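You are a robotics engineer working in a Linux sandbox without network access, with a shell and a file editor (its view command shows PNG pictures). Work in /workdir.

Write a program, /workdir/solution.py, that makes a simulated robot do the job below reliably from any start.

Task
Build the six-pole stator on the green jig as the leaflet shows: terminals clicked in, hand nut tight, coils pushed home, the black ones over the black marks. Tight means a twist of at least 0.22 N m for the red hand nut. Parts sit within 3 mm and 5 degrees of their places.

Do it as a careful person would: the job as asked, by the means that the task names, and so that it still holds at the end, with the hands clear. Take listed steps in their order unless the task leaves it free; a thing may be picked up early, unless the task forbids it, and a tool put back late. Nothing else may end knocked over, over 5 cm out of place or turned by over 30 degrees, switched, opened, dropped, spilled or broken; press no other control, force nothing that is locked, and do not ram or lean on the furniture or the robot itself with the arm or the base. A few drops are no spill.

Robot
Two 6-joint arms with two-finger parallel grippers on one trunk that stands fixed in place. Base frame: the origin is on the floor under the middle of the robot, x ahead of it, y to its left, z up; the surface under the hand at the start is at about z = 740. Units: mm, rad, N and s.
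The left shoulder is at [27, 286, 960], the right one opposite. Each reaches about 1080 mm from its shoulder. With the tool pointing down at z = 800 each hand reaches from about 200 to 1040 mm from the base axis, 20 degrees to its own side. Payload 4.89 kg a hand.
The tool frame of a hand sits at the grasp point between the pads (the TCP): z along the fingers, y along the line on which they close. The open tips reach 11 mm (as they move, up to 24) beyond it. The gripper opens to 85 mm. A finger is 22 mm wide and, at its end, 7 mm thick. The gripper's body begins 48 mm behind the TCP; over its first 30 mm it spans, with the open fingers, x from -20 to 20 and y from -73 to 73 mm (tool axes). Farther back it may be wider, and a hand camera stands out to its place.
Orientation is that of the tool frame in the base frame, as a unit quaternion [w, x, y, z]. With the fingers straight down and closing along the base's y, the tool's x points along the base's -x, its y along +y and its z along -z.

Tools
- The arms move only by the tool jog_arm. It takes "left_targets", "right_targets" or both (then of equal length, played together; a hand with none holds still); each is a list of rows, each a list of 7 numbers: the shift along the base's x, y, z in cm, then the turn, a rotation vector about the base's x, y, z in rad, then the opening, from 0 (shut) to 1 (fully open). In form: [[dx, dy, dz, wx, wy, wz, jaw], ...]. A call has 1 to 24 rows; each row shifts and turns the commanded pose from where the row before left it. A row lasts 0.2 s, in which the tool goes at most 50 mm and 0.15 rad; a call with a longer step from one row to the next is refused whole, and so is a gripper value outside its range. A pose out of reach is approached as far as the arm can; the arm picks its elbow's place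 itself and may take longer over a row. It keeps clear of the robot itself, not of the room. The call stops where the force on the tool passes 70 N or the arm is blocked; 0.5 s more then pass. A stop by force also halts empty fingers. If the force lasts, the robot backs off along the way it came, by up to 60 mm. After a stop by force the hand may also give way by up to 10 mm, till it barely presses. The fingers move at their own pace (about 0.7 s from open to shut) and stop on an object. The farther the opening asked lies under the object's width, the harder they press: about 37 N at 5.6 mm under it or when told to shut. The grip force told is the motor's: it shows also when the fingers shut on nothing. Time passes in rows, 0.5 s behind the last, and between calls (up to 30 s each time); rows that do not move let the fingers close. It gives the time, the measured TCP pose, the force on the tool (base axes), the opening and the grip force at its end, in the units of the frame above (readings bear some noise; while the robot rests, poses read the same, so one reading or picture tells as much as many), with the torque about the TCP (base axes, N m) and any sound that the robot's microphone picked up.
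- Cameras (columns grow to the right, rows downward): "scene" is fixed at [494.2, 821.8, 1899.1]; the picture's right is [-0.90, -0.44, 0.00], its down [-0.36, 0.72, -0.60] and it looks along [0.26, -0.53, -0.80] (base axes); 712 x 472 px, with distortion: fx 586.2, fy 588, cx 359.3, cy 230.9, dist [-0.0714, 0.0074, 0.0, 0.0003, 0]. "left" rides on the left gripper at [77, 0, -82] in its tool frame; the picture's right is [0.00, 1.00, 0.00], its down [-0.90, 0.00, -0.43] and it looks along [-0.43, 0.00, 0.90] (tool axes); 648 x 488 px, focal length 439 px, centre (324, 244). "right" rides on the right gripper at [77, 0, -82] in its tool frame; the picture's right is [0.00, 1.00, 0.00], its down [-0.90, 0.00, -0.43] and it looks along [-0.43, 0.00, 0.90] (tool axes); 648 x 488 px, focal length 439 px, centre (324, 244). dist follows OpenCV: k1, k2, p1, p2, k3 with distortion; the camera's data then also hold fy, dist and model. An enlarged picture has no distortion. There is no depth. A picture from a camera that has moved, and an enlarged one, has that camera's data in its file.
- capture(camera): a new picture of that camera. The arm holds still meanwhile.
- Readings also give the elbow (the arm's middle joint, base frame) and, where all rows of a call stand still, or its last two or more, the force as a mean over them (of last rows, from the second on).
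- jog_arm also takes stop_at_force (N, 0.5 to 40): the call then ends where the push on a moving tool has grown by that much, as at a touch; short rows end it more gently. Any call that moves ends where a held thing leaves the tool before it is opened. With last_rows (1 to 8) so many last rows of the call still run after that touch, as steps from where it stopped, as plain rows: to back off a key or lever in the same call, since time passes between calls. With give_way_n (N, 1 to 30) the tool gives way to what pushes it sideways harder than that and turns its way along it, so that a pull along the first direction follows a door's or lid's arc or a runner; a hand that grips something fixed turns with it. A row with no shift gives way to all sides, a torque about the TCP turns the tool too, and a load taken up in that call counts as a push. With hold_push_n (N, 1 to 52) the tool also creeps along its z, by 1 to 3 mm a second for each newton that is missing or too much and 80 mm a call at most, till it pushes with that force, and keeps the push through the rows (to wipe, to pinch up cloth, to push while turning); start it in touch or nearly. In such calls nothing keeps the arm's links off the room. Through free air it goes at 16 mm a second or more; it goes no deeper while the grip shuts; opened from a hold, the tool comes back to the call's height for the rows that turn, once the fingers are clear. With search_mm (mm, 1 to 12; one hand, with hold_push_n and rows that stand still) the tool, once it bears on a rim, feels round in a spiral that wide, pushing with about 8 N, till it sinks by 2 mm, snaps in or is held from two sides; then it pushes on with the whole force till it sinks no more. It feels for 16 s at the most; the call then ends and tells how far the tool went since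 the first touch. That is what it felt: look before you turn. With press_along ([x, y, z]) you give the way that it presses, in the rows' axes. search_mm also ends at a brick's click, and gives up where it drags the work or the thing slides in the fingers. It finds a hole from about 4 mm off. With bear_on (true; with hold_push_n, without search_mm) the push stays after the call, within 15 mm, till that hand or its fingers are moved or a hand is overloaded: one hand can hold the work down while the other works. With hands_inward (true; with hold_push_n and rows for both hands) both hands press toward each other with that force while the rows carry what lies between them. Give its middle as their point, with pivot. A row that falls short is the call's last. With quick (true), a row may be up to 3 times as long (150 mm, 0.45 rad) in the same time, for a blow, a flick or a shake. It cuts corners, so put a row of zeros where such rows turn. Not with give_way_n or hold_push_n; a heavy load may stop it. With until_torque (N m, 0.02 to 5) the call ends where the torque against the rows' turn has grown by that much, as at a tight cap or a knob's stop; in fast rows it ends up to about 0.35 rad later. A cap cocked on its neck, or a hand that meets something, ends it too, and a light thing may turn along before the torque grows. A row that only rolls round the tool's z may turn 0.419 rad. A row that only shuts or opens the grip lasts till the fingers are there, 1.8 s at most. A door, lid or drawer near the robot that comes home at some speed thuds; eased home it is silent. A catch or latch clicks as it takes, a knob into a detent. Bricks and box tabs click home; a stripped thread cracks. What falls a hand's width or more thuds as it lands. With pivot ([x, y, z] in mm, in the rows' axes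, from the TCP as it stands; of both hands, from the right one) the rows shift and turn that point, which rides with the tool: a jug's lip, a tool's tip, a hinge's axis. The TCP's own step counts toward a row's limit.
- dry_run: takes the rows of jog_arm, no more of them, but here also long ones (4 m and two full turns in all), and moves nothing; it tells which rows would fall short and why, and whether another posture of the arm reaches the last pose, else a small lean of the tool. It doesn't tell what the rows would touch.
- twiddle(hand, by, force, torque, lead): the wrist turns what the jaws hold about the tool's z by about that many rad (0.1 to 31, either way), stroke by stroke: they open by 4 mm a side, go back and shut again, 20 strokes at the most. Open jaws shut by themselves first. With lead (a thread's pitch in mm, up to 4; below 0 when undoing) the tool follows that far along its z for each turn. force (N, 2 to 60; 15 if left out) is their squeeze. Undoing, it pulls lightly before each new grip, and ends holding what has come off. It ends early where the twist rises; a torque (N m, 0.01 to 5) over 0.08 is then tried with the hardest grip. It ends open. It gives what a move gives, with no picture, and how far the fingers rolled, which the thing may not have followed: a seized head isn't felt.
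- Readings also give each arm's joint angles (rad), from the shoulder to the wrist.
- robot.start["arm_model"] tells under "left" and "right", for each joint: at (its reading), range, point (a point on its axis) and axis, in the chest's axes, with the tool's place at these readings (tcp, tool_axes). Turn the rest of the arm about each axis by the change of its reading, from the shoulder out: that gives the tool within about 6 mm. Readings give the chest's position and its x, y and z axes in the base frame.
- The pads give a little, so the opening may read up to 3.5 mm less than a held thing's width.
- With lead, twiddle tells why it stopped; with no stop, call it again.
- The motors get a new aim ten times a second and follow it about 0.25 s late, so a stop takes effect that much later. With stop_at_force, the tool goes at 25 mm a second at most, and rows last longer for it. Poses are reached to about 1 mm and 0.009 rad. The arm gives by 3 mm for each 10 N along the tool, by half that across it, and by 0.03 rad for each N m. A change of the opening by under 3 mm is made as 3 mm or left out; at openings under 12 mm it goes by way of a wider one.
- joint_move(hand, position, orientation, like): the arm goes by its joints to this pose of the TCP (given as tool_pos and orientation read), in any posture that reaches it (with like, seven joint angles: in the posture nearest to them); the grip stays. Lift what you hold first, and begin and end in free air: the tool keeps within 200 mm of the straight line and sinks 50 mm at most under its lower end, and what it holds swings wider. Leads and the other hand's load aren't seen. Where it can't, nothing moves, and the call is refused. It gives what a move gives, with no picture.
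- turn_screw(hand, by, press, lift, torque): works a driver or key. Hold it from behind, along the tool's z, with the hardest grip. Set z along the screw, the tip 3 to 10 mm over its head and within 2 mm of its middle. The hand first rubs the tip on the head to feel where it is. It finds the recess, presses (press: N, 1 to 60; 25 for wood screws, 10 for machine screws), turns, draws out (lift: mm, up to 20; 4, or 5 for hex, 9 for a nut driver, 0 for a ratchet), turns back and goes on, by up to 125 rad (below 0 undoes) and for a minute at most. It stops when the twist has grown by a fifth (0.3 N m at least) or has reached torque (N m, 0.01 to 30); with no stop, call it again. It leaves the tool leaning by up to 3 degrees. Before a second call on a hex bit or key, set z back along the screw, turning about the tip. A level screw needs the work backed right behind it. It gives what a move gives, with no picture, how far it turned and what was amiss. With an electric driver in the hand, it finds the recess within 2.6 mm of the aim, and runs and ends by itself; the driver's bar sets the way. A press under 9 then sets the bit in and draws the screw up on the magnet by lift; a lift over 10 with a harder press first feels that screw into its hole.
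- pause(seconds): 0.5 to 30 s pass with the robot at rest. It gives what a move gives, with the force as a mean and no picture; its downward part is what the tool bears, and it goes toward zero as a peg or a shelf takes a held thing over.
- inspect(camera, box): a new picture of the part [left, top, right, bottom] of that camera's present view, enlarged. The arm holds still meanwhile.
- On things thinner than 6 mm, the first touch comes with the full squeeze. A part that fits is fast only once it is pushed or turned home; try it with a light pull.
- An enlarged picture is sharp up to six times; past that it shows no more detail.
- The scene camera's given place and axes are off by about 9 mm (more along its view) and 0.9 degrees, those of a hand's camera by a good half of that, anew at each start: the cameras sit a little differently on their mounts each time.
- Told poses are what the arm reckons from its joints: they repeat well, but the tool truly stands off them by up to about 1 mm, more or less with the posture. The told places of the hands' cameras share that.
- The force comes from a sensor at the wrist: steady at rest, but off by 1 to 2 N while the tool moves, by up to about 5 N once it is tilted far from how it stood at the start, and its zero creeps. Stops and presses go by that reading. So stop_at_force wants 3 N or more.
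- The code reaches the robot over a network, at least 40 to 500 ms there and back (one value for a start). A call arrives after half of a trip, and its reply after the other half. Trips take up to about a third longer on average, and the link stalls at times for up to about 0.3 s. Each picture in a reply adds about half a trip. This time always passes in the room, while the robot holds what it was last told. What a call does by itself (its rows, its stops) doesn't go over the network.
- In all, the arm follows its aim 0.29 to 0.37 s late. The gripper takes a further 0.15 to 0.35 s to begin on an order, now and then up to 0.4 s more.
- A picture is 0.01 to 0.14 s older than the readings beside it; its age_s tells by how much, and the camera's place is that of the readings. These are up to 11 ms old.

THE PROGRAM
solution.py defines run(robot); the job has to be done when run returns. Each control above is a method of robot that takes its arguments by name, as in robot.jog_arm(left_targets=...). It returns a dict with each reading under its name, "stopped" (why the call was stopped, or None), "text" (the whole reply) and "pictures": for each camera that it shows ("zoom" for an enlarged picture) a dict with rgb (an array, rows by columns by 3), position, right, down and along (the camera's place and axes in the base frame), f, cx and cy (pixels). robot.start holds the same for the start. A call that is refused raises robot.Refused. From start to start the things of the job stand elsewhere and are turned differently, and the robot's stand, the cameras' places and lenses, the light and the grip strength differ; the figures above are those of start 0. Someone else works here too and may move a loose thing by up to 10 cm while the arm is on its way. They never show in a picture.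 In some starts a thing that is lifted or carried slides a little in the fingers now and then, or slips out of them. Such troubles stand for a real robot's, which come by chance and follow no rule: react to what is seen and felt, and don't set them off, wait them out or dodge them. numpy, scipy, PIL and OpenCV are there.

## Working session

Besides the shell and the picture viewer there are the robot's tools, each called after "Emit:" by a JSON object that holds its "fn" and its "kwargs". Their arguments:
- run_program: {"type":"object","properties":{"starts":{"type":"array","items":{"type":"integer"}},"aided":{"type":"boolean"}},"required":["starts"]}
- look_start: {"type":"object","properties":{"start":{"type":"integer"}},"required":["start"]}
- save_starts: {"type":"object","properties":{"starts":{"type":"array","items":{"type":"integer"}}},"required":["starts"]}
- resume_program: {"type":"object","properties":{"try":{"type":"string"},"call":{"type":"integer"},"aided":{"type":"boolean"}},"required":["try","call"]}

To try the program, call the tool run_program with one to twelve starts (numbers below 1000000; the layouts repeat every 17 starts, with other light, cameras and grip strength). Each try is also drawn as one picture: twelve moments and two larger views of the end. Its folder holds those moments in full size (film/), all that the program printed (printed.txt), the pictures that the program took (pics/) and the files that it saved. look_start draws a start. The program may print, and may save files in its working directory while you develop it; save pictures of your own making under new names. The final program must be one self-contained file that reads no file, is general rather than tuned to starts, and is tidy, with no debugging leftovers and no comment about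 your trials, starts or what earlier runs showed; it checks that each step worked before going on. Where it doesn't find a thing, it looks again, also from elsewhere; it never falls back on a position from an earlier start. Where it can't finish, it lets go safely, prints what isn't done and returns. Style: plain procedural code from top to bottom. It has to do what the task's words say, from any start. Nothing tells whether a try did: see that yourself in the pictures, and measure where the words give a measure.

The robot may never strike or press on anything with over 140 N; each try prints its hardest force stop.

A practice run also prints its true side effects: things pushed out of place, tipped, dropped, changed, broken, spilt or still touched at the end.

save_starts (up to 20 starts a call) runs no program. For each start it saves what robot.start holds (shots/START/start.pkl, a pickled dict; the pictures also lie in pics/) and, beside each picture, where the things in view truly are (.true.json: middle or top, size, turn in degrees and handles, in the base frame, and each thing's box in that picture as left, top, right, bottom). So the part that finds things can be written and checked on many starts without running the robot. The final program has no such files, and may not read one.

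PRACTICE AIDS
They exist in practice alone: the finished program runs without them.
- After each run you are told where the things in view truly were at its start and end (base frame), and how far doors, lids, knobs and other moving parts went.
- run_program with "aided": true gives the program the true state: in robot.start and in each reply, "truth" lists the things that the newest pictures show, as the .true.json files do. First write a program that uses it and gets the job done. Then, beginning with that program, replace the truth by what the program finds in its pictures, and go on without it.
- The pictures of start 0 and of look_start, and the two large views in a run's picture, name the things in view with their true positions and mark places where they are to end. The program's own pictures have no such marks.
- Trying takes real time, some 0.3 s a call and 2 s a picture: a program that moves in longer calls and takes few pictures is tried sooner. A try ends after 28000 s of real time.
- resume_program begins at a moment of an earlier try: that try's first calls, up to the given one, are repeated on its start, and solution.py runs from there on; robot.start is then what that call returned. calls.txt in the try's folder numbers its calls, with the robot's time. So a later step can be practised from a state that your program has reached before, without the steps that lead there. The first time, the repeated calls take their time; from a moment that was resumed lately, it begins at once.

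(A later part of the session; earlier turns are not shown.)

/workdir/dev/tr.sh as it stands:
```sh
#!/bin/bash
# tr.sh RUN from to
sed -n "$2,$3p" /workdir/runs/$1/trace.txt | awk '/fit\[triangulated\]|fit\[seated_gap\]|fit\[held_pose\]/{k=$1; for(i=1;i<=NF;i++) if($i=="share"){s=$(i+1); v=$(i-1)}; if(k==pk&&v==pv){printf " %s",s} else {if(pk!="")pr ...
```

Emit:
{"fn": "run_program", "kwargs": {"starts": [26,27,28,29,30,31,32,33,38], "aided": true}}

```text
start 26: the program ran to its end; ended at 1721 s after 602 calls; force stops 0; side effects: none; picture: runs/032_start26/film.png
truly, at the start (base frame, mm): lamination pack middle [590.0, 335.0, 756.0], turned -78.0 degrees; lamination pack middle [620.0, 480.0, 756.0], turned -110.0 degrees; lamination pack middle [740.0, 395.0, 756.0], turned -82.0 degrees; copper rivet middle [510.0, 201.0, 752.0], turned -119.0 degrees; copper rivet middle [608.0, -80.0, 752.0], turned -144.0 degrees; copper rivet middle [813.0, 14.0, 752.0], turned -175.0 degrees; copper coil middle [507.0, -88.0, 754.0], turned 113.0 degrees; copper coil middle [738.0, -166.0, 754.0], turned -93.0 degrees; black coil middle [799.0, -47.0, 754.0], turned 8.0 degrees; copper coil middle [708.0, 292.0, 754.0], turned -70.0 degrees; copper coil middle [717.0, -326.0, 754.0], turned -105.0 degrees; black coil middle [616.0, 18.0, 754.0], turned 33.0 degrees; terminal plate middle [655.0, -210.0, 757.0], turned -75.0 degrees; clamp collar middle [454.0, -159.0, 750.0], turned 56.0 degrees; brass terminal middle [631.0, -39.0, 744.0], turned 83.0 degrees; brass terminal middle [475.0, 125.0, 744.0], turned -170.0 degrees
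truly, at the end (base frame, mm): lamination pack middle [620.0, 150.0, 787.0], turned -90.0 degrees; lamination pack middle [620.0, 150.0, 782.0], turned -90.0 degrees; lamination pack middle [620.0, 150.0, 791.0], turned -90.0 degrees; copper rivet middle [609.0, 132.0, 786.0], turned -73.0 degrees; copper rivet middle [610.0, 168.0, 786.0], turned -143.0 degrees; copper coil middle [587.0, 131.0, 786.0], turned -150.0 degrees; copper coil middle [654.0, 131.0, 786.0], turned -30.0 degrees; black coil middle [620.0, 112.0, 786.0], turned -90.0 degrees; copper coil middle [587.0, 169.0, 786.0], turned -30.0 degrees; copper coil middle [653.0, 169.0, 786.0], turned -150.0 degrees; black coil middle [620.0, 188.0, 786.0], turned -90.0 degrees; terminal plate middle [620.0, 150.0, 797.0], turned -90.0 degrees; clamp collar middle [620.0, 150.0, 810.0], turned 91.0 degrees; brass terminal middle [598.0, 150.0, 804.0], turned 167.0 degrees; brass terminal middle [631.0, 131.0, 804.0], turned 145.0 degrees; red hand nut middle [620.0, 150.0, 830.0], turned -150.0 degrees
The stator is built.

start 27: the program ran to its end; ended at 1896 s after 729 calls; force stops 0; side effects: none; picture: runs/032_start27/film.png
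truly, at the start (base frame, mm): lamination pack middle [790.0, 335.0, 756.0], turned -78.0 degrees; lamination pack middle [820.0, 480.0, 756.0], turned -110.0 degrees; lamination pack middle [940.0, 395.0, 756.0], turned -82.0 degrees; copper rivet middle [709.0, 279.0, 752.0], turned -64.0 degrees; copper rivet middle [899.0, 167.0, 752.0], turned -108.0 degrees; copper rivet middle [860.0, -107.0, 752.0], turned -22.0 degrees; copper coil middle [859.0, 10.0, 754.0], turned -3.0 degrees; copper coil middle [637.0, 168.0, 754.0], turned -111.0 degrees; black coil middle [942.0, -248.0, 754.0], turned -14.0 degrees; copper coil middle [676.0, 51.0, 754.0], turned 43.0 degrees; copper coil middle [699.0, 128.0, 754.0], turned -70.0 degrees; black coil middle [923.0, 77.0, 754.0], turned -26.0 degrees; terminal plate middle [855.0, -210.0, 757.0], turned -75.0 degrees; clamp collar middle [674.0, -92.0, 750.0], turned -105.0 degrees; brass terminal middle [905.0, 252.0, 744.0], turned -161.0 degrees; brass terminal middle [987.0, 55.0, 744.0], turned 83.0 degrees
truly, at the end (base frame, mm): lamination pack middle [820.0, 150.0, 791.0], turned -90.0 degrees; lamination pack middle [820.0, 150.0, 782.0], turned -90.0 degrees; lamination pack middle [820.0, 150.0, 787.0], turned -90.0 degrees; copper rivet middle [809.0, 131.0, 786.0], turned -77.0 degrees; copper rivet middle [809.0, 168.0, 786.0], turned -20.0 degrees; copper coil middle [853.0, 131.0, 786.0], turned -30.0 degrees; copper coil middle [853.0, 168.0, 786.0], turned -150.0 degrees; black coil middle [821.0, 188.0, 786.0], turned -90.0 degrees; copper coil middle [787.0, 169.0, 786.0], turned -30.0 degrees; copper coil middle [787.0, 131.0, 786.0], turned 30.0 degrees; black coil middle [820.0, 112.0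, 786.0], turned -90.0 degrees; terminal plate middle [820.0, 150.0, 797.0], turned -89.0 degrees; clamp collar middle [820.0, 149.0, 810.0], turned -89.0 degrees; brass terminal middle [830.0, 168.0, 804.0], turned -143.0 degrees; brass terminal middle [798.0, 150.0, 804.0], turned 116.0 degrees; brass terminal middle [831.0, 131.0, 804.0], turned 138.0 degrees
The stator is built.

start 28: the program ran to its end; ended at 1721 s after 624 calls; force stops 0; side effects: none; picture: runs/032_start28/film.png
truly, at the start (base frame, mm): lamination pack middle [690.0, 385.0, 756.0], turned -78.0 degrees; lamination pack middle [720.0, 530.0, 756.0], turned -110.0 degrees; lamination pack middle [840.0, 445.0, 756.0], turned -82.0 degrees; copper rivet middle [604.0, 390.0, 752.0], turned -93.0 degrees; copper rivet middle [915.0, 122.0, 752.0], turned -93.0 degrees; copper rivet middle [917.0, 81.0, 752.0], turned 152.0 degrees; copper coil middle [757.0, 71.0, 754.0], turned -173.0 degrees; copper coil middle [886.0, -86.0, 754.0], turned -47.0 degrees; black coil middle [654.0, 21.0, 754.0], turned -101.0 degrees; copper coil middle [589.0, 200.0, 754.0], turned -120.0 degrees; copper coil middle [803.0, 350.0, 754.0], turned -47.0 degrees; black coil middle [639.0, -104.0, 754.0], turned 90.0 degrees; terminal plate middle [755.0, -160.0, 757.0], turned -75.0 degrees; clamp collar middle [768.0, -82.0, 750.0], turned 91.0 degrees; brass terminal middle [721.0, -36.0, 744.0], turned 30.0 degrees; brass terminal middle [818.0, -94.0, 744.0], turned -173.0 degrees
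truly, at the end (base frame, mm): lamination pack middle [720.0, 200.0, 787.0], turned -90.0 degrees; lamination pack middle [720.0, 200.0, 782.0], turned -90.0 degrees; lamination pack middle [720.0, 200.0, 791.0], turned -90.0 degrees; copper rivet middle [710.0, 181.0, 786.0], turned -74.0 degrees; copper rivet middle [709.0, 218.0, 786.0], turned -135.0 degrees; copper coil middle [753.0, 181.0, 786.0], turned 150.0 degrees; copper coil middle [753.0, 219.0, 786.0], turned -150.0 degrees; black coil middle [719.0, 238.0, 786.0], turned -90.0 degrees; copper coil middle [687.0, 181.0, 786.0], turned -150.0 degrees; copper coil middle [687.0, 219.0, 786.0], turned -30.0 degrees; black coil middle [720.0, 162.0, 786.0], turned 90.0 degrees; terminal plate middle [720.0, 200.0, 797.0], turned -89.0 degrees; clamp collar middle [720.0, 200.0, 810.0], turned 117.0 degrees; brass terminal middle [730.0, 219.0, 804.0], turned -160.0 degrees; brass terminal middle [698.0, 200.0, 804.0], turned -171.0 degrees; brass terminal middle [731.0, 181.0, 804.0], turned -86.0 degrees
The stator is built.

start 29: the program ran to its end; ended at 1632 s after 641 calls; force stops 0; side effects: none; picture: runs/032_start29/film.png
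truly, at the start (base frame, mm): lamination pack middle [740.0, 285.0, 756.0], turned -78.0 degrees; lamination pack middle [770.0, 430.0, 756.0], turned -110.0 degrees; lamination pack middle [890.0, 345.0, 756.0], turned -82.0 degrees; copper rivet middle [870.0, 201.0, 752.0], turned -28.0 degrees; copper rivet middle [852.0, 25.0, 752.0], turned -140.0 degrees; copper rivet middle [625.0, 73.0, 752.0], turned -40.0 degrees; copper coil middle [890.0, -239.0, 754.0], turned -30.0 degrees; copper coil middle [573.0, -21.0, 754.0], turned -65.0 degrees; black coil middle [774.0, -21.0, 754.0], turned -53.0 degrees; copper coil middle [906.0, -315.0, 754.0], turned 19.0 degrees; copper coil middle [827.0, -168.0, 754.0], turned 97.0 degrees; black coil middle [928.0, -174.0, 754.0], turned -94.0 degrees; terminal plate middle [805.0, -260.0, 757.0], turned -75.0 degrees; clamp collar middle [898.0, 38.0, 750.0], turned 51.0 degrees; brass terminal middle [850.0, -56.0, 749.0], turned -86.0 degrees; brass terminal middle [900.0, 104.0, 744.0], turned -83.0 degrees
truly, at the end (base frame, mm): lamination pack middle [770.0, 100.0, 787.0], turned -90.0 degrees; lamination pack middle [770.0, 100.0, 782.0], turned -90.0 degrees; lamination pack middle [770.0, 100.0, 791.0], turned -90.0 degrees; copper rivet middle [759.0, 118.0, 786.0], turned -52.0 degrees; copper rivet middle [759.0, 81.0, 786.0], turned -74.0 degrees; copper rivet middle [791.0, 100.0, 786.0], turned -33.0 degrees; copper coil middle [737.0, 118.0, 786.0], turned -30.0 degrees; copper coil middle [803.0, 81.0, 786.0], turned -30.0 degrees; black coil middle [770.0, 138.0, 786.0], turned -90.0 degrees; copper coil middle [803.0, 118.0, 786.0], turned 30.0 degrees; copper coil middle [737.0, 81.0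, 786.0], turned 30.0 degrees; black coil middle [771.0, 61.0, 786.0], turned -90.0 degrees; terminal plate middle [770.0, 100.0, 797.0], turned -90.0 degrees; clamp collar middle [769.0, 100.0, 810.0], turned 73.0 degrees; brass terminal middle [748.0, 100.0, 804.0], turned -177.0 degrees; brass terminal middle [780.0, 81.0, 804.0], turned 148.0 degrees
The stator is built.

start 30: the program ran to its end; ended at 1701 s after 602 calls; force stops 0; side effects: none; picture: runs/032_start30/film.png
truly, at the start (base frame, mm): lamination pack middle [640.0, 235.0, 756.0], turned -78.0 degrees; lamination pack middle [670.0, 380.0, 756.0], turned -110.0 degrees; lamination pack middle [790.0, 295.0, 756.0], turned -82.0 degrees; copper rivet middle [914.0, 289.0, 752.0], turned -110.0 degrees; copper rivet middle [471.0, 13.0, 752.0], turned -85.0 degrees; copper rivet middle [615.0, -137.0, 752.0], turned 136.0 degrees; copper coil middle [764.0, 149.0, 754.0], turned 10.0 degrees; copper coil middle [555.0, 28.0, 754.0], turned 101.0 degrees; black coil middle [691.0, -102.0, 754.0], turned -133.0 degrees; copper coil middle [423.0, -217.0, 754.0], turned 151.0 degrees; copper coil middle [471.0, 120.0, 754.0], turned 157.0 degrees; black coil middle [823.0, -224.0, 754.0], turned -137.0 degrees; terminal plate middle [705.0, -310.0, 757.0], turned -75.0 degrees; clamp collar middle [792.0, 57.0, 750.0], turned 36.0 degrees; brass terminal middle [527.0, 68.0, 744.0], turned -172.0 degrees; brass terminal middle [835.0, -319.0, 744.0], turned 178.0 degrees
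truly, at the end (base frame, mm): lamination pack middle [670.0, 50.0, 791.0], turned -90.0 degrees; lamination pack middle [670.0, 50.0, 782.0], turned -90.0 degrees; lamination pack middle [670.0, 50.0, 787.0], turned -90.0 degrees; copper rivet middle [659.0, 68.0, 786.0], turned -130.0 degrees; copper rivet middle [659.0, 32.0, 786.0], turned -155.0 degrees; copper coil middle [703.0, 69.0, 786.0], turned 30.0 degrees; copper coil middle [636.0, 69.0, 786.0], turned 150.0 degrees; black coil middle [670.0, 88.0, 786.0], turned 90.0 degrees; copper coil middle [637.0, 31.0, 786.0], turned -150.0 degrees; copper coil middle [703.0, 31.0, 786.0], turned 150.0 degrees; black coil middle [670.0, 12.0, 786.0], turned -90.0 degrees; terminal plate middle [670.0, 50.0, 797.0], turned -90.0 degrees; clamp collar middle [670.0, 50.0, 810.0], turned 29.0 degrees; brass terminal middle [648.0, 50.0, 804.0], turned 167.0 degrees; red hand nut middle [670.0, 50.0, 830.0], turned -88.0 degrees; magnet cage middle [670.0, -700.0, 753.0], turned -90.0 degrees
The stator is built.

start 31: the program ran to its end; ended at 1695 s after 636 calls; force stops 0; side effects: none; picture: runs/032_start31/film.png
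truly, at the start (base frame, mm): lamination pack middle [640.0, 235.0, 756.0], turned -78.0 degrees; lamination pack middle [670.0, 380.0, 756.0], turned -110.0 degrees; lamination pack middle [790.0, 295.0, 756.0], turned -82.0 degrees; copper rivet middle [810.0, 121.0, 757.0], turned -46.0 degrees; copper rivet middle [757.0, 178.0, 752.0], turned -60.0 degrees; copper rivet middle [849.0, -127.0, 752.0], turned 131.0 degrees; copper coil middle [677.0, -227.0, 754.0], turned -140.0 degrees; copper coil middle [615.0, -86.0, 754.0], turned 108.0 degrees; black coil middle [685.0, -106.0, 754.0], turned -159.0 degrees; copper coil middle [545.0, 96.0, 754.0], turned 15.0 degrees; copper coil middle [626.0, -217.0, 754.0], turned 77.0 degrees; black coil middle [595.0, -291.0, 754.0], turned -16.0 degrees; terminal plate middle [705.0, -310.0, 757.0], turned -75.0 degrees; clamp collar middle [574.0, -348.0, 750.0], turned 163.0 degrees; brass terminal middle [604.0, -401.0, 744.0], turned -1.0 degrees; brass terminal middle [635.0, 133.0, 744.0], turned 175.0 degrees
truly, at the end (base frame, mm): lamination pack middle [670.0, 50.0, 791.0], turned -90.0 degrees; lamination pack middle [671.0, 50.0, 782.0], turned -90.0 degrees; lamination pack middle [670.0, 50.0, 787.0], turned -90.0 degrees; copper rivet middle [660.0, 69.0, 786.0], turned -74.0 degrees; copper rivet middle [660.0, 32.0, 786.0], turned 165.0 degrees; copper coil middle [637.0, 31.0, 786.0], turned -150.0 degrees; copper coil middle [704.0, 31.0, 786.0], turned 150.0 degrees; copper coil middle [637.0, 69.0, 786.0], turned -30.0 degrees; copper coil middle [704.0, 69.0, 786.0], turned -150.0 degrees; black coil middle [670.0, 12.0, 786.0], turned -90.0 degrees; terminal plate middle [670.0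, 50.0, 797.0], turned -90.0 degrees; clamp collar middle [670.0, 50.0, 810.0], turned -163.0 degrees; brass terminal middle [681.0, 32.0, 804.0], turned 158.0 degrees; brass terminal middle [649.0, 50.0, 804.0], turned 148.0 degrees; red hand nut middle [670.0, 50.0, 830.0], turned -148.0 degrees; magnet cage middle [670.0, -700.0, 753.0], turned -90.0 degrees
The stator is built.

start 32: the program ran to its end; ended at 1721 s after 633 calls; force stops 0; side effects: none; picture: runs/032_start32/film.png
truly, at the start (base frame, mm): lamination pack middle [740.0, 335.0, 756.0], turned -78.0 degrees; lamination pack middle [770.0, 480.0, 756.0], turned -110.0 degrees; lamination pack middle [890.0, 395.0, 756.0], turned -82.0 degrees; copper rivet middle [878.0, 182.0, 752.0], turned -126.0 degrees; copper rivet middle [670.0, 163.0, 752.0], turned 136.0 degrees; copper rivet middle [908.0, 141.0, 752.0], turned -95.0 degrees; copper coil middle [744.0, -59.0, 754.0], turned -78.0 degrees; copper coil middle [598.0, -5.0, 754.0], turned -87.0 degrees; black coil middle [687.0, -112.0, 754.0], turned 137.0 degrees; copper coil middle [653.0, 12.0, 754.0], turned 160.0 degrees; copper coil middle [825.0, -284.0, 754.0], turned 96.0 degrees; black coil middle [886.0, -177.0, 754.0], turned 169.0 degrees; terminal plate middle [805.0, -210.0, 757.0], turned -75.0 degrees; clamp collar middle [899.0, 98.0, 750.0], turned -137.0 degrees; brass terminal middle [646.0, 119.0, 744.0], turned -89.0 degrees; brass terminal middle [636.0, 195.0, 744.0], turned -89.0 degrees
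truly, at the end (base frame, mm): lamination pack middle [770.0, 150.0, 791.0], turned -90.0 degrees; lamination pack middle [769.0, 150.0, 782.0], turned -90.0 degrees; lamination pack middle [770.0, 150.0, 787.0], turned -90.0 degrees; copper rivet middle [759.0, 132.0, 786.0], turned -72.0 degrees; copper rivet middle [759.0, 168.0, 786.0], turned 115.0 degrees; copper coil middle [803.0, 168.0, 786.0], turned 30.0 degrees; copper coil middle [803.0, 131.0, 786.0], turned -30.0 degrees; black coil middle [770.0, 188.0, 786.0], turned 90.0 degrees; copper coil middle [737.0, 131.0, 786.0], turned -150.0 degrees; copper coil middle [736.0, 169.0, 786.0], turned 150.0 degrees; black coil middle [770.0, 111.0, 786.0], turned -90.0 degrees; terminal plate middle [770.0, 150.0, 797.0], turned -91.0 degrees; clamp collar middle [770.0, 149.0, 810.0], turned -138.0 degrees; brass terminal middle [748.0, 150.0, 804.0], turned 163.0 degrees; brass terminal middle [781.0, 168.0, 804.0], turned -154.0 degrees; red hand nut middle [770.0, 150.0, 830.0], turned 157.0 degrees
The stator is built.

start 33: the program ran to its end; ended at 1807 s after 622 calls; force stops 0; side effects: none; picture: runs/032_start33/film.png
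truly, at the start (base frame, mm): lamination pack middle [640.0, 235.0, 756.0], turned -78.0 degrees; lamination pack middle [670.0, 380.0, 756.0], turned -110.0 degrees; lamination pack middle [790.0, 295.0, 756.0], turned -82.0 degrees; copper rivet middle [895.0, 358.0, 752.0], turned -24.0 degrees; copper rivet middle [782.0, 449.0, 752.0], turned 179.0 degrees; copper rivet middle [535.0, -41.0, 752.0], turned -70.0 degrees; copper coil middle [550.0, -119.0, 754.0], turned 147.0 degrees; copper coil middle [614.0, -265.0, 754.0], turned -107.0 degrees; black coil middle [550.0, -1.0, 754.0], turned -112.0 degrees; copper coil middle [482.0, -258.0, 754.0], turned -73.0 degrees; copper coil middle [684.0, -158.0, 754.0], turned -177.0 degrees; black coil middle [673.0, -65.0, 754.0], turned 135.0 degrees; terminal plate middle [705.0, -310.0, 757.0], turned -75.0 degrees; clamp collar middle [635.0, -391.0, 750.0], turned 173.0 degrees; brass terminal middle [802.0, -7.0, 744.0], turned -167.0 degrees; brass terminal middle [804.0, 88.0, 749.0], turned -7.0 degrees
truly, at the end (base frame, mm): lamination pack middle [670.0, 49.0, 787.0], turned -90.0 degrees; lamination pack middle [670.0, 49.0, 782.0], turned -90.0 degrees; lamination pack middle [670.0, 50.0, 791.0], turned -90.0 degrees; copper rivet middle [659.0, 31.0, 786.0], turned -168.0 degrees; copper rivet middle [659.0, 68.0, 786.0], turned -84.0 degrees; copper coil middle [703.0, 31.0, 786.0], turned 150.0 degrees; copper coil middle [637.0, 68.0, 786.0], turned -30.0 degrees; black coil middle [669.0, 11.0, 786.0], turned -90.0 degrees; copper coil middle [637.0, 31.0, 786.0], turned 30.0 degrees; copper coil middle [703.0, 68.0, 786.0], turned -150.0 degrees; black coil middle [670.0, 88.0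, 786.0], turned 90.0 degrees; terminal plate middle [670.0, 50.0, 797.0], turned -90.0 degrees; clamp collar middle [670.0, 49.0, 810.0], turned -143.0 degrees; brass terminal middle [648.0, 50.0, 804.0], turned 170.0 degrees; brass terminal middle [680.0, 68.0, 804.0], turned -152.0 degrees; red hand nut middle [670.0, 50.0, 830.0], turned 96.0 degrees
The stator is built.

start 38: the program ran to its end; ended at 2147 s after 766 calls; force stops 0; side effects: none; picture: runs/032_start38/film.png
truly, at the start (base frame, mm): lamination pack middle [690.0, 235.0, 756.0], turned -78.0 degrees; lamination pack middle [720.0, 380.0, 756.0], turned -110.0 degrees; lamination pack middle [840.0, 295.0, 756.0], turned -82.0 degrees; copper rivet middle [896.0, 101.0, 757.0], turned -117.0 degrees; copper rivet middle [635.0, 107.0, 752.0], turned -28.0 degrees; copper rivet middle [749.0, -143.0, 752.0], turned 78.0 degrees; copper coil middle [595.0, -31.0, 754.0], turned -125.0 degrees; copper coil middle [513.0, -116.0, 754.0], turned 58.0 degrees; black coil middle [915.0, -313.0, 754.0], turned 13.0 degrees; copper coil middle [567.0, 111.0, 754.0], turned 80.0 degrees; copper coil middle [874.0, -45.0, 754.0], turned -57.0 degrees; black coil middle [742.0, -233.0, 754.0], turned 49.0 degrees; terminal plate middle [755.0, -310.0, 757.0], turned -75.0 degrees; clamp collar middle [635.0, -125.0, 750.0], turned 127.0 degrees; brass terminal middle [935.0, -155.0, 744.0], turned 40.0 degrees; brass terminal middle [674.0, -72.0, 744.0], turned 160.0 degrees
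truly, at the end (base frame, mm): lamination pack middle [720.0, 50.0, 791.0], turned -90.0 degrees; lamination pack middle [720.0, 50.0, 782.0], turned -90.0 degrees; lamination pack middle [720.0, 50.0, 787.0], turned -90.0 degrees; copper rivet middle [709.0, 31.0, 786.0], turned -68.0 degrees; copper rivet middle [709.0, 68.0, 786.0], turned -57.0 degrees; copper coil middle [753.0, 68.0, 786.0], turned -150.0 degrees; black coil middle [720.0, 88.0, 786.0], turned 90.0 degrees; copper coil middle [687.0, 31.0, 786.0], turned -150.0 degrees; copper coil middle [687.0, 69.0, 786.0], turned -30.0 degrees; black coil middle [720.0, 12.0, 786.0], turned 90.0 degrees; terminal plate middle [720.0, 50.0, 797.0], turned -90.0 degrees; clamp collar middle [720.0, 50.0, 810.0], turned -92.0 degrees; brass terminal middle [730.0, 68.0, 804.0], turned -148.0 degrees; brass terminal middle [698.0, 50.0, 804.0], turned 171.0 degrees; red hand nut middle [720.0, 50.0, 830.0], turned 160.0 degrees; magnet cage middle [720.0, -700.0, 753.0], turned -90.0 degrees
The stator is built.
```

```bash
cd /workdir; python3 dev/sum.py runs/032_start*/ | grep -v "stops so far" | grep -v "build pl/" | cut -c1-170
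```

```text
== runs/032_start26/ The stator is built.
 L193 [3:rivet] < seated_gap (2.11, 0.01) cpu0
== runs/032_start27/ The stator is built.
 L464 [8:terminal] < pick_up False cpu0
 L465 [8:terminal] > search terminal [905.31 250.91 745.13] t=689.6 call=292
 L588 [8:terminal] < slide_in False cpu3
== runs/032_start28/ The stator is built.
== runs/032_start29/ The stator is built.
 L481 [8:terminal] < seated_gap (1.43, 0.01) cpu0
== runs/032_start30/ The stator is built.
== runs/032_start31/ The stator is built.
 L233 [4:rivet] < seated_gap (8.17, 0.01) cpu0
 L498 [9:terminal] ! plan <terminal [633.8 134.1 745.4] up[ 1. -0. -0.] s1.00 rise0.41> rel [-35.  83. -36.] shift pl/0333.pkl
== runs/032_start32/ The stator is built.
== runs/032_start33/ The stator is built.
 L49 [0:pack] #70 jog_arm left pos[670.5, 331.9, 899.4] open 54.3 row 5 left: the held thing left the tool
 L52 [0:pack] < slide_in False cpu0
 L53 [0:pack] > search pack [671.46 330.87 879.93] t=204.5 call=71
 L55 [0:pack] < examine None cpu8
== runs/032_start38/ The stator is built.
 L256 [5:rivet] #190 jog_arm left pos[759.4, 49.5, 899.8] open 0.0 row 11 left: the held thing left the tool
 L259 [5:rivet] < slide_in False cpu0
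 L260 [5:rivet] > search rivet [758.39  49.58 879.64] t=464.3 call=191
 L270 [5:rivet] < stray_on_work <rivet [844.7  48.4 745. ] up[0.99 0.   0.15] s1.00 rise-1.37> cpu18
 L490 [6:plate] < slide_in False cpu16
 L492 [6:plate] #268 jog_arm right pos[517.7, 21.5, 900.9] open 44.8 row 10 right: the held thing left the tool
 L495 [6:plate] > search plate [515.21  19.93 880.98] t=664.5 call=269
 L497 [6:plate] < examine None cpu8
 L502 [6:plate] < examine None cpu7
 L505 [6:plate] < examine None cpu7
 L525 [6:plate] < stray_on_work <plate [544.3  49.9 744.3] up[0. 0. 1.] s1.00 rise-0.74> cpu61
 L536 [6:plate] #309 jog_arm left pos[592.5, 50.4, 899.6] open 45.2 row 7 left: the held thing left the tool
 L539 [6:plate] < slide_in False cpu0
 L540 [6:plate] > search plate [591.37  49.97 879.73] t=822.9 call=310
 L550 [6:plate] < stray_on_work <plate [569.6  49.1 744.3] up[-0.  0.  1.] s1.00 rise-0.49> cpu57
 L862 [10:collar] #490 jog_arm left pos[677.9, -37.8, 900.3] open 22.4 row 6 left: the held thing left the tool
 L865 [10:collar] < slide_in False cpu0
 L866 [10:collar] > search collar [677.17 -37.75 879.98] t=1291.6 call=491
 L873 [10:collar] < stray_on_work <collar [ 646.2 -109.7  757.3] up[ 1.  0. -0.] s1.00 rise0.35> cpu23
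```

View /workdir/runs/032_start38/film.png

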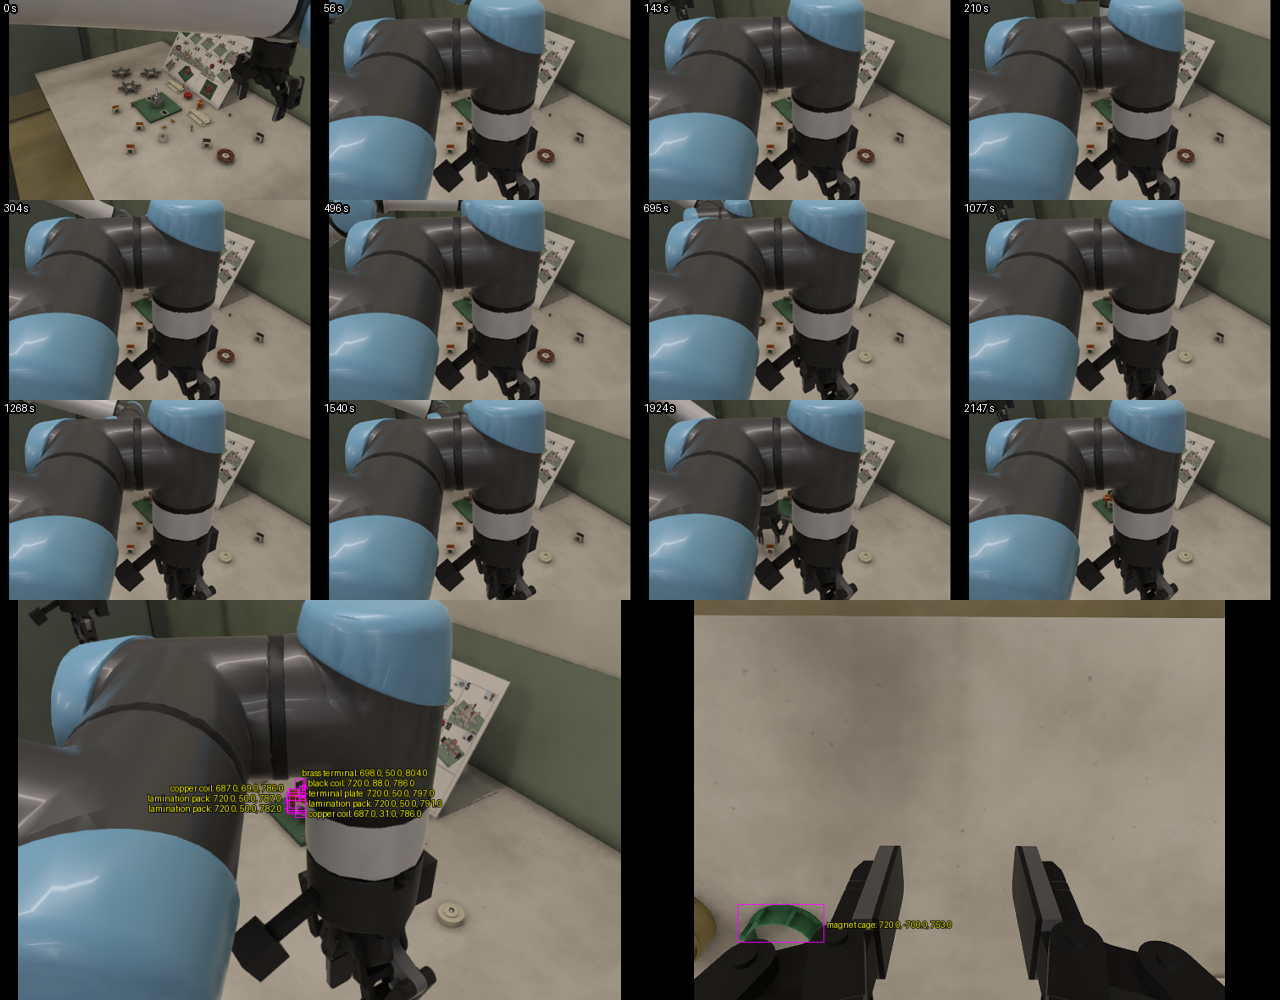

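```bash
cd /workdir && dev/tr.sh 032_start27 440 640 190
```

```text
   fit[seated_gap] v110 0.93 0.93 0.89 0.51
  < seated_gap (-0.03, 0.01) cpu0
 < finish True cpu0
< do_step True cpu9
> do_step <step terminal [-18.  11.  15.]> t=660.8 call=279
 > examine <terminal [905.4 251.1 745.1] up[ 1. -0.  0.] s0.81 rise0.00> t=674.7 call=285
   fit[triangulated] v116 0.92 0.93 0.92 0.92 0.37
 < examine <terminal [905.3 250.9 745.1] up[ 1. -0.  0.] s1.00 rise-0.04> cpu4
  < best_move (<left w8.8 o21.8 c0.1 tilt0 tool[908. 252. 766.] G[-20.6   0.   12. ]>, <left w8.8 o21.8 c0.0 tilt0 tool[613.  -3. 767.] G[-20.6   0.   12. ]>) cpu0
 < best_shift (<left w8.8 o21.8 c0.1 tilt0 tool[908. 252. 766.] G[-20.6   0.   12. ]>, <left w8.8 o21.8 c0.0 tilt0 tool[613.  -3. 767.] G[-20.6   0.   12. ]>) cpu0
 > pick_up <terminal [905.3 250.9 745.1] up[ 1. -0.  0.] s1.00 rise-0.04> <left w8.8 o21.8 c0.1 tilt0 tool[908. 252. 766.] G[-20.6   0.   12. ]> t=683.8 call=290
 < pick_up False cpu0
 > search terminal [905.31 250.91 745.13] t=689.6 call=292
  > examine <terminal [853.6 345.2 745.1] up[ 1.  0. -0.] s0.82 rise0.00> t=697.5 call=296
   fit[triangulated] v122 0.90 0.90 0.90 0.90 0.81
  < examine <terminal [854.  345.4 745.1] up[ 1. -0.  0.] s1.00 rise-0.03> cpu5
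 < search <terminal [854.  345.4 745.1] up[ 1. -0.  0.] s1.00 rise-0.03> cpu8
  < best_move (<left w8.8 o21.8 c0.0 tilt0 tool[856. 346. 766.] G[-20.6   0.   12. ]>, <left w8.8 o21.8 c0.0 tilt0 tool[613.  -3. 767.] G[-20.6   0.   12. ]>) cpu0
 < best_shift (<left w8.8 o21.8 c0.0 tilt0 tool[856. 346. 766.] G[-20.6   0.   12. ]>, <left w8.8 o21.8 c0.0 tilt0 tool[613.  -3. 767.] G[-20.6   0.   12. ]>) cpu0
 > pick_up <terminal [854.  345.4 745.1] up[ 1. -0.  0.] s1.00 rise-0.03> <left w8.8 o21.8 c0.0 tilt0 tool[856. 346. 766.] G[-20.6   0.   12. ]> t=707.6 call=301
  #304 left {'sf': 5.0} pos[855.9, 346.7, 765.0] F[0.7, 0.7, 1.8] open 21.8 g0.0  
  #305 left {} pos[855.9, 346.7, 765.0] F[0.6, 0.5, 1.7] open 9.0 g43.8  
  #306 left {'sf': 15.0} pos[855.7, 346.5, 795.0] F[0.4, 0.0, 1.2] open 9.0 g43.9  
 < pick_up True cpu0
 > set_down <left w8.8 o21.8 c0.0 tilt0 tool[613.  -3. 767.] G[-20.6   0.   12. ]> t=722.5 call=306
   fit[held_pose] v124 0.77 0.86 0.85 0.84 0.84 0.84 0.85 0.82
   held v124 terminal 0.86 slid [ 0.2 -0.1 -1.6] [ 0.   0.9 -0.1]
  < true_grip [-19.03   0.08  12.19] r[ 0.  89.1  0.1] cpu1
  #309 left {'sf': 4.0} pos[611.7, -2.6, 764.3] F[0.7, 0.4, 2.8] open 9.0 g43.3  
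  #310 left {} pos[611.7, -2.6, 764.2] F[0.6, 0.1, 1.4] open 21.1 g0.0  
 < set_down None cpu1
 > examine <terminal [610.4  -1.4 745.9] up[-1. -0.  0.] s1.01 rise0.00> t=735.1 call=311
   fit[triangulated] v127 0.93 0.92 0.93 0.93 0.43
 < examine <terminal [611.   -2.2 745.1] up[1. 0. 0.] s1.00 rise-0.32> cpu4
 < best_handover (<right w8.8 o21.8 c0.2 tilt0 tool[601.   3. 766.] G[-20.6   0.   -1.8]>, <None w8.8 oNone c0.0 tilt45 tool[650.  25. 876.] G[ 0.   0.  35.2]>, <left w8.8 o21.8 c0.1 tilt0 t
 > pick_up <terminal [611.   -2.2 745.1] up[1. 0. 0.] s1.00 rise-0.32> <right w8.8 o21.8 c0.2 tilt0 tool[601.   3. 766.] G[-20.6   0.   -1.8]> t=748.4 call=317
  #320 right {'sf': 5.0} pos[601.2, 5.4, 766.3] F[-0.9, -1.0, 1.0] open 21.8 g0.2  
  #321 right {} pos[601.2, 5.3, 766.3] F[-0.6, -1.1, 1.0] open 9.0 g44.2  
  #322 right {'sf': 15.0} pos[601.0, 5.5, 795.8] F[-1.0, -0.9, 0.6] open 9.0 g34.9  
 < pick_up True cpu0
 > hand_over <right w8.8 o21.8 c0.2 tilt0 tool[601.   3. 766.] G[-20.6   0.   -1.8]> <None w8.8 oNone c0.0 tilt45 tool[650.  25. 876.] G[ 0.   0.  35.2]> <left w8.8 o21.8 c0.1 tilt0 tool[831
   fit[held_pose] v129 0.76 0.76 0.77 0.76 0.78 0.71 0.79 0.76 0.75 0.77 0.77 0.64 0.71 0.52 0.48 0.56 0.53 0.62 0.76 0.54
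   held v129 terminal 0.76 slid [ 0.1 -0.1 -1.1] [-0.   1.2 -0.1]
  < true_grip [-19.52   0.13  -1.72] r[ 0.1 88.8  0.1] cpu2
  #327 left {} pos[648.7, 68.8, 916.0] F[-0.8, 0.8, 2.3] open 21.1 g0.2  
  fit[hand_over] terminal v130 share 0.94 moved [-0.1  -0.    0.85] [ 0.2 -0.  -0. ]
  fit[hand_over] terminal v130 share 0.94 moved [-0.09  0.79  0.35] [ 0.2  0.  -0. ]
  fit[hand_over] terminal v131 share 0.92 moved [0.1  0.   0.43] [ 0.5  0.1 -0. ]
  fit[hand_over] terminal v131 share 0.92 moved [0.1  0.   0.43] [ 0.5  0.1 -0. ]
  #332 left {'sf': 5.0} pos[648.4, 26.2, 875.4] F[-0.4, 1.1, 2.3] open 21.1 g0.0  
  #333 left {} pos[648.4, 26.3, 875.4] F[-0.4, 0.9, 2.4] open 9.0 g43.4  
  #334 right {} pos[649.0, -14.7, 863.9] F[-0.4, -0.6, 2.0] open 19.1 g0.1  
 < hand_over True cpu3
   fit[held_pose] v132 0.85 0.85 0.85 0.87 0.87 0.77 0.85 0.73
    held v132 terminal 0.85 slid [-0.9 -0.1  0.8] [-0.   0.8 -0. ]
   < true_grip [-0.88  0.12 36.03] r[  0.  179.2  -0. ] cpu0
   #339 left {'sf': 6.0} pos[829.8, 167.6, 840.7] F[0.6, 0.7, 1.2] open 9.0 g44.4  
   fit[held_pose] v133 0.77 0.75 0.76 0.77 0.77 0.79 0.75 0.69 0.77 0.66 0.70 0.75 0.77 0.67 0.65 0.58 0.70 0.69 0.61 0.85
   held v133 terminal 0.85 slid [11.4  0.   5.2] [  0.1 -40.1   0.2]
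   fit[seat_in] plate v133 share 0.92 moved [-0.85 -0.04  0.77] [ 0.  -0.  -0.9]
  < line_up None cpu3
 < slide_in False cpu3
 > set_down <left w8.8 o21.8 c0.0 tilt0 tool[610.  -1. 777.] G[ 0.   0.  35.2]> t=805.6 call=340
   fit[held_pose] v134 0.83 0.83 0.83 0.82 0.79 0.86 0.82 0.71 0.83 0.82 0.79 0.86 0.68 0.59
   held v134 terminal 0.83 slid [-1.  -0.1  1. ] [ 0.   0.9 -0. ]
  < true_grip [-1.02  0.12 36.14] r[  0.  179.1   0.1] cpu1
  #343 left {'sf': 4.0} pos[608.9, -1.1, 777.0] F[0.3, 0.9, 1.3] open 9.0 g43.6  
  #344 left {} pos[608.9, -1.1, 777.0] F[0.5, 0.8, 1.1] open 21.4 g0.1  
 < set_down None cpu1
 > examine <terminal [610.4  -1.4 751. ] up[0. 0. 1.] s1.01 rise0.00> t=819.7 call=345
   fit[triangulated] v137 0.94 0.93 0.93 0.55
 < examine <terminal [610.5  -2.4 750.2] up[0.01 0.   1.  ] s1.00 rise-0.37> cpu3
 < best_move (<left w8.8 o21.8 c0.0 tilt0 tool[611.  -2. 776.] G[ 0.   0.  35.2]>, <left w8.8 o21.8 c0.2 tilt0 tool[831. 167. 831.] G[ 0.   0.  35.2]>) cpu0
 > pick_up <terminal [610.5  -2.4 750.2] up[0.01 0.   1.  ] s1.00 rise-0.37> <left w8.8 o21.8 c0.0 tilt0 tool[611.  -2. 776.] G[ 0.   0.  35.2]> t=832.7 call=351
  #355 left {'sf': 5.0} pos[609.6, -1.1, 775.3] F[0.2, 0.3, 1.5] open 21.4 g0.1  
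  #356 left {} pos[609.6, -1.2, 775.3] F[0.1, 0.5, 1.7] open 9.0 g43.4  
  #357 left {'sf': 15.0} pos[609.5, -1.1, 805.4] F[0.9, 1.3, 0.6] open 9.0 g44.3  
 < pick_up True cpu0
   fit[held_pose] v139 0.80 0.83 0.82 0.83 0.80 0.80 0.80 0.66 0.82 0.80 0.80 0.71 0.72 0.40
    held v139 terminal 0.83 slid [-1.5 -0.3  0.3] [-0.4  2.   0. ]
```

```bash
cd /workdir && dev/tr.sh 032_start38 340 600 190
```

```text
  #249 right {'sf': 15.0} pos[755.4, -310.0, 806.2] F[0.3, -0.4, -0.2] open 55.2 g32.2  
 < pick_up True cpu0
   fit[held_pose] v101 0.64 0.63 0.63 0.64 0.63 0.63 0.63 0.38 0.64 0.64 0.63 0.64 0.25 0.22 0.63 0.63 0.57 0.63 0.30 0.65
    held v101 plate 0.64 slid [ 0.2  0.1 -0. ] [-0.  -0.1  0.1]
   < true_grip [ 0.14  0.2  21.18] r[ 109.6 -142.7    0.1] cpu3
   #252 right {'sf': 6.0} pos[721.8, 50.5, 826.3] F[0.5, -0.1, 0.4] open 54.8 g32.0  
   fit[held_pose] v102 0.64 0.64 0.64 0.64 0.64 0.64 0.64 0.64 0.64 0.64 0.65 0.64 0.31 0.25 0.64 0.64 0.64 0.49 0.59 0.31
   held v102 plate 0.64 slid [ 0. -0. -0.] [0.  0.  0.3]
   fit[seat_in] jig v102 share 0.96 moved [-0.19 -0.37 -0.39] [ 0.  -0.1  0. ]
  < line_up [718.46  48.31 815.83] r[ -23.  -178.5   -0.1] cpu6
  #254 right {'sf': 6.0} pos[721.4, 49.9, 820.5] F[-0.1, -0.3, 0.7] open 54.8 g32.3 stop=stopped in row 10 (right hand): the force on the tool changed by as much as was asked
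   fit[held_pose] v103 0.64 0.64 0.64 0.64 0.64 0.64 0.64 0.64 0.64 0.64 0.64 0.64 0.38 0.28 0.64 0.64 0.60 0.64 0.63 0.26
    held v103 plate 0.64 slid [ 0.   0.1 -0. ] [0.  0.5 0.2]
   < true_grip [ 0.09  0.   21.16] r[-109.6  142.3    0.5] cpu2
   #258 right {'sf': 6.0} pos[721.4, 50.6, 825.2] F[-0.2, -0.8, 1.4] open 54.8 g31.7  
   fit[held_pose] v104 0.63 0.63 0.63 0.64 0.63 0.63 0.61 0.63 0.63 0.64 0.64 0.64 0.29 0.24 0.63 0.63 0.64 0.44 0.31 0.41
   held v104 plate 0.63 slid [ 0.  0. -0.] [0.  0.  0.1]
   fit[seat_in] jig v104 share 0.97 moved [-0.2  -0.36 -0.57] [ 0.  -0.1  0. ]
  < line_up [718.25  48.35 815.63] r[ 23.1 177.9   0. ] cpu5
  #260 right {'sf': 6.0} pos[721.1, 50.2, 820.6] F[-0.3, -0.2, 1.7] open 54.8 g32.0 stop=stopped in row 9 (right hand): the force on the tool changed by as much as was asked
   fit[held_pose] v105 0.67 0.65 0.67 0.67 0.66 0.67 0.66 0.66 0.66 0.66 0.65 0.67 0.57 0.32 0.67 0.65 0.64 0.65 0.25 0.66
    held v105 plate 0.67 slid [-0.3  0.1 -0.1] [ 0.   1.5 -0. ]
   < true_grip [ 0.02 -0.28 21.12] r[-108.9  141.9    1.4] cpu2
   #264 right {'sf': 6.0} pos[721.4, 50.7, 826.5] F[0.3, -0.7, 0.6] open 54.8 g32.3  
   fit[held_pose] v106 0.64 0.64 0.64 0.64 0.64 0.65 0.63 0.64 0.64 0.64 0.64 0.64 0.26 0.24 0.64 0.63 0.63 0.51 0.30 0.23
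   held v106 plate 0.64 slid [ 0. -0. -0.] [0.  0.  0.3]
   fit[seat_in] jig v106 share 0.94 moved [-0.18 -0.28 -0.44] [ 0.1 -0.1  0. ]
  < line_up [718.01  48.51 815.7 ] r[ 23.  176.9  -0.2] cpu4
  #266 right {'sf': 6.0} pos[720.5, 50.2, 820.4] F[0.6, -0.7, 0.3] open 54.8 g32.0 stop=stopped in row 11 (right hand): the force on the tool changed by as much as was asked
 < slide_in False cpu16
 > set_down <right w55.0 o68.0 c0.0 tilt0 tool[508.  19. 763.] G[ 0.   0.  21.2]> t=659.9 call=267
  #268 right {} pos[517.7, 21.5, 900.9] F[-0.3, 0.1, 1.2] open 44.8 g0.1 stop=stopped in row 10 (right hand): the held thing left the tool heard: thud | stopped in row 10 (right hand): the h
  #269 pause right {'seconds': 1.0} pos[517.7, 21.5, 900.9] F[0.1, 0.1, 0.9] open 44.8 g0.1  
 < set_down None cpu0
 > search plate [515.21  19.93 880.98] t=664.5 call=269
  > examine <plate [524.5  49.  758.2] up[0. 0. 1.] s0.49 rise0.00> t=684.5 call=276
  < examine None cpu8
  > examine <plate [538.6  51.3 758.2] up[-0.  0.  1.] s0.49 rise0.00> t=698.3 call=281
   fit[triangulated] v115 0.35 0.30 0.27
  < examine None cpu7
  > examine <plate [539.3  65.1 758.2] up[-0.  0.  1.] s0.46 rise0.00> t=713.6 call=286
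   fit[triangulated] v118 0.40
  < examine None cpu7
  > stray_on_work plate t=729.0 call=291
   strays 119 [array([-165.,    5.,  -34.]), array([-163.,   -1.,  -26.]), array([-126.,    5.,   19.])]
   > examine <plate [553.1  54.1 746.8] up[-0.06  0.02  1.  ] s0.00 rise0.00> t=750.1 call=298
   fit[triangulated] v124 0.70 0.50 0.49 0.51 0.50 0.70 0.29 0.70 0.34 0.70 0.33 0.35 0.70 0.70 0.31
   < examine <plate [544.3  49.9 744.3] up[0. 0. 1.] s1.00 rise-0.74> cpu16
  < stray_on_work <plate [544.3  49.9 744.3] up[0. 0. 1.] s1.00 rise-0.74> cpu61
 < search <plate [544.3  49.9 744.3] up[0. 0. 1.] s1.00 rise-0.74> cpu90
 < best_move (<left w55.0 o68.0 c0.1 tilt0 tool[544.  50. 762.] G[ 0.   0.  21.2]>, <left w55.0 o68.0 c1.1 tilt0 tool[718.  49. 816.] G[ 0.   0.  21.2]>) cpu1
 > pick_up <plate [544.3  49.9 744.3] up[0. 0. 1.] s1.00 rise-0.74> <left w55.0 o68.0 c0.1 tilt0 tool[544.  50. 762.] G[ 0.   0.  21.2]> t=790.6 call=303
  #306 left {'sf': 5.0} pos[544.6, 50.2, 762.9] F[0.7, -0.5, -0.4] open 68.4 g0.0  
  #307 left {} pos[544.7, 50.2, 763.1] F[0.7, -0.1, 0.4] open 55.2 g30.5  
  #308 left {'sf': 15.0} pos[544.4, 50.4, 792.7] F[0.8, 0.3, -0.1] open 55.2 g29.8  
 < pick_up True cpu0
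   #309 left {} pos[592.5, 50.4, 899.6] F[0.5, 0.2, 0.0] open 45.2 g0.1 stop=stopped in row 7 (left hand): the held thing left the tool
   #310 pause right {'seconds': 1.0} pos[432.6, -478.7, 1011.3] F[-0.4, -0.7, 0.3] open 44.8 g0.2  
  < line_up None cpu0
 < slide_in False cpu0
 > search plate [591.37  49.97 879.73] t=822.9 call=310
  > stray_on_work plate t=822.9 call=310
   strays 126 [array([-148.,    0.,  -36.]), array([-148.,    0.,  -36.]), array([-115.,    6.,    2.])]
   > examine <plate [570.   49.2 745.1] up[-0.    0.01  1.  ] s0.00 rise0.00> t=836.4 call=316
   fit[triangulated] v131 0.50 0.72 0.52 0.51 0.48
   < examine <plate [569.6  49.1 744.3] up[-0.  0.  1.] s1.00 rise-0.49> cpu4
  < stray_on_work <plate [569.6  49.1 744.3] up[-0.  0.  1.] s1.00 rise-0.49> cpu57
 < search <plate [569.6  49.1 744.3] up[-0.  0.  1.] s1.00 rise-0.49> cpu57
 < best_move (<left w55.0 o68.0 c0.2 tilt0 tool[570.  49. 762.] G[ 0.   0.  21.2]>, <left w55.0 o68.0 c1.0 tilt0 tool[718.  49. 816.] G[ 0.   0.  21.2]>) cpu1
 > pick_up <plate [569.6  49.1 744.3] up[-0.  0.  1.] s1.00 rise-0.49> <left w55.0 o68.0 c0.2 tilt0 tool[570.  49. 762.] G[ 0.   0.  21.2]> t=876.0 call=321
  #324 left {'sf': 5.0} pos[570.1, 48.5, 763.3] F[0.8, -0.2, 0.0] open 68.4 g0.1  
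  #325 left {} pos[570.1, 48.5, 762.5] F[0.4, 0.0, 1.0] open 55.2 g30.1  
  #326 left {'sf': 15.0} pos[569.7, 48.7, 792.5] F[0.7, 0.3, -0.1] open 55.2 g30.7  
 < pick_up True cpu0
   fit[held_pose] v133 0.90 0.90
    held v133 plate 0.90 slid [-0.7  0.  -0.5] [ 0.   0.2 -0. ]
   < true_grip [-0.46 -0.51 20.69] r[-68.7 166.1   0.2] cpu0
   #329 left {'sf': 6.0} pos[719.8, 50.4, 824.8] F[0.4, -0.1, 0.2] open 55.2 g30.4  
   fit[held_pose] v134 0.91 0.91
   held v134 plate 0.91 slid [ 0.   0.  -0.1] [-0.   0.1  0. ]
   fit[seat_in] jig v134 share 0.92 moved [ 0.07 -0.13  0.13] [ 0. -0.  0.]
  < line_up [718.05  49.15 815.8 ] r[ 69.  165.9  -0.1] cpu1
  #331 left {'sf': 6.0} pos[719.2, 49.3, 816.3] F[0.4, -0.1, 1.4] open 55.2 g30.4 stop=stopped in row 12 (left hand): the force on the tool changed by as much as was asked
 < slide_in True cpu1
 #332 left {} pos[719.2, 49.2, 816.4] F[0.3, -0.1, 0.8] open 68.4 g0.1  
   fit[seat_in] jig v135 share 0.96 moved [0.1  0.14 0.27] [-0.  0. -0.]
   fit[seated_gap] v135 0.93 0.93 0.94 0.93
  < seated_gap (0.63, 0.00) cpu0
 < finish True cpu0
< do_step True cpu172
> do_step <step terminal [18. 11. 15.]> t=909.8 call=334
 > examine <terminal [ 931.8 -155.5  745.4] up[ 1. -0.  0.] s0.86 rise0.00> t=924.3 call=340
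   fit[triangulated] v141 0.87 0.87 0.87 0.87
 < examine <terminal [ 933.5 -156.   745.7] up[ 1. -0. -0.] s1.00 rise0.45> cpu4
  < best_move (<right w8.8 o21.8 c0.9 tilt0 tool[ 932. -158.  766.] G[20.6  0.  12. ]>, <right w8.8 o21.8 c0.0 tilt0 tool[506.  18. 767.] G[20.6  0.  12. ]>) cpu0
 < best_shift (<right w8.8 o21.8 c0.9 tilt0 tool[ 932. -158.  766.] G[20.6  0.  12. ]>, <right w8.8 o21.8 c0.0 tilt0 tool[506.  18. 767.] G[20.6  0.  12. ]>) cpu0
 > pick_up <terminal [ 933.5 -156.   745.7] up[ 1. -0. -0.] s1.00 rise0.45> <right w8.8 o21.8 c0.9 tilt0 tool[ 932. -158.  766.] G[20.6  0.  12. ]> t=940.1 call=346
```

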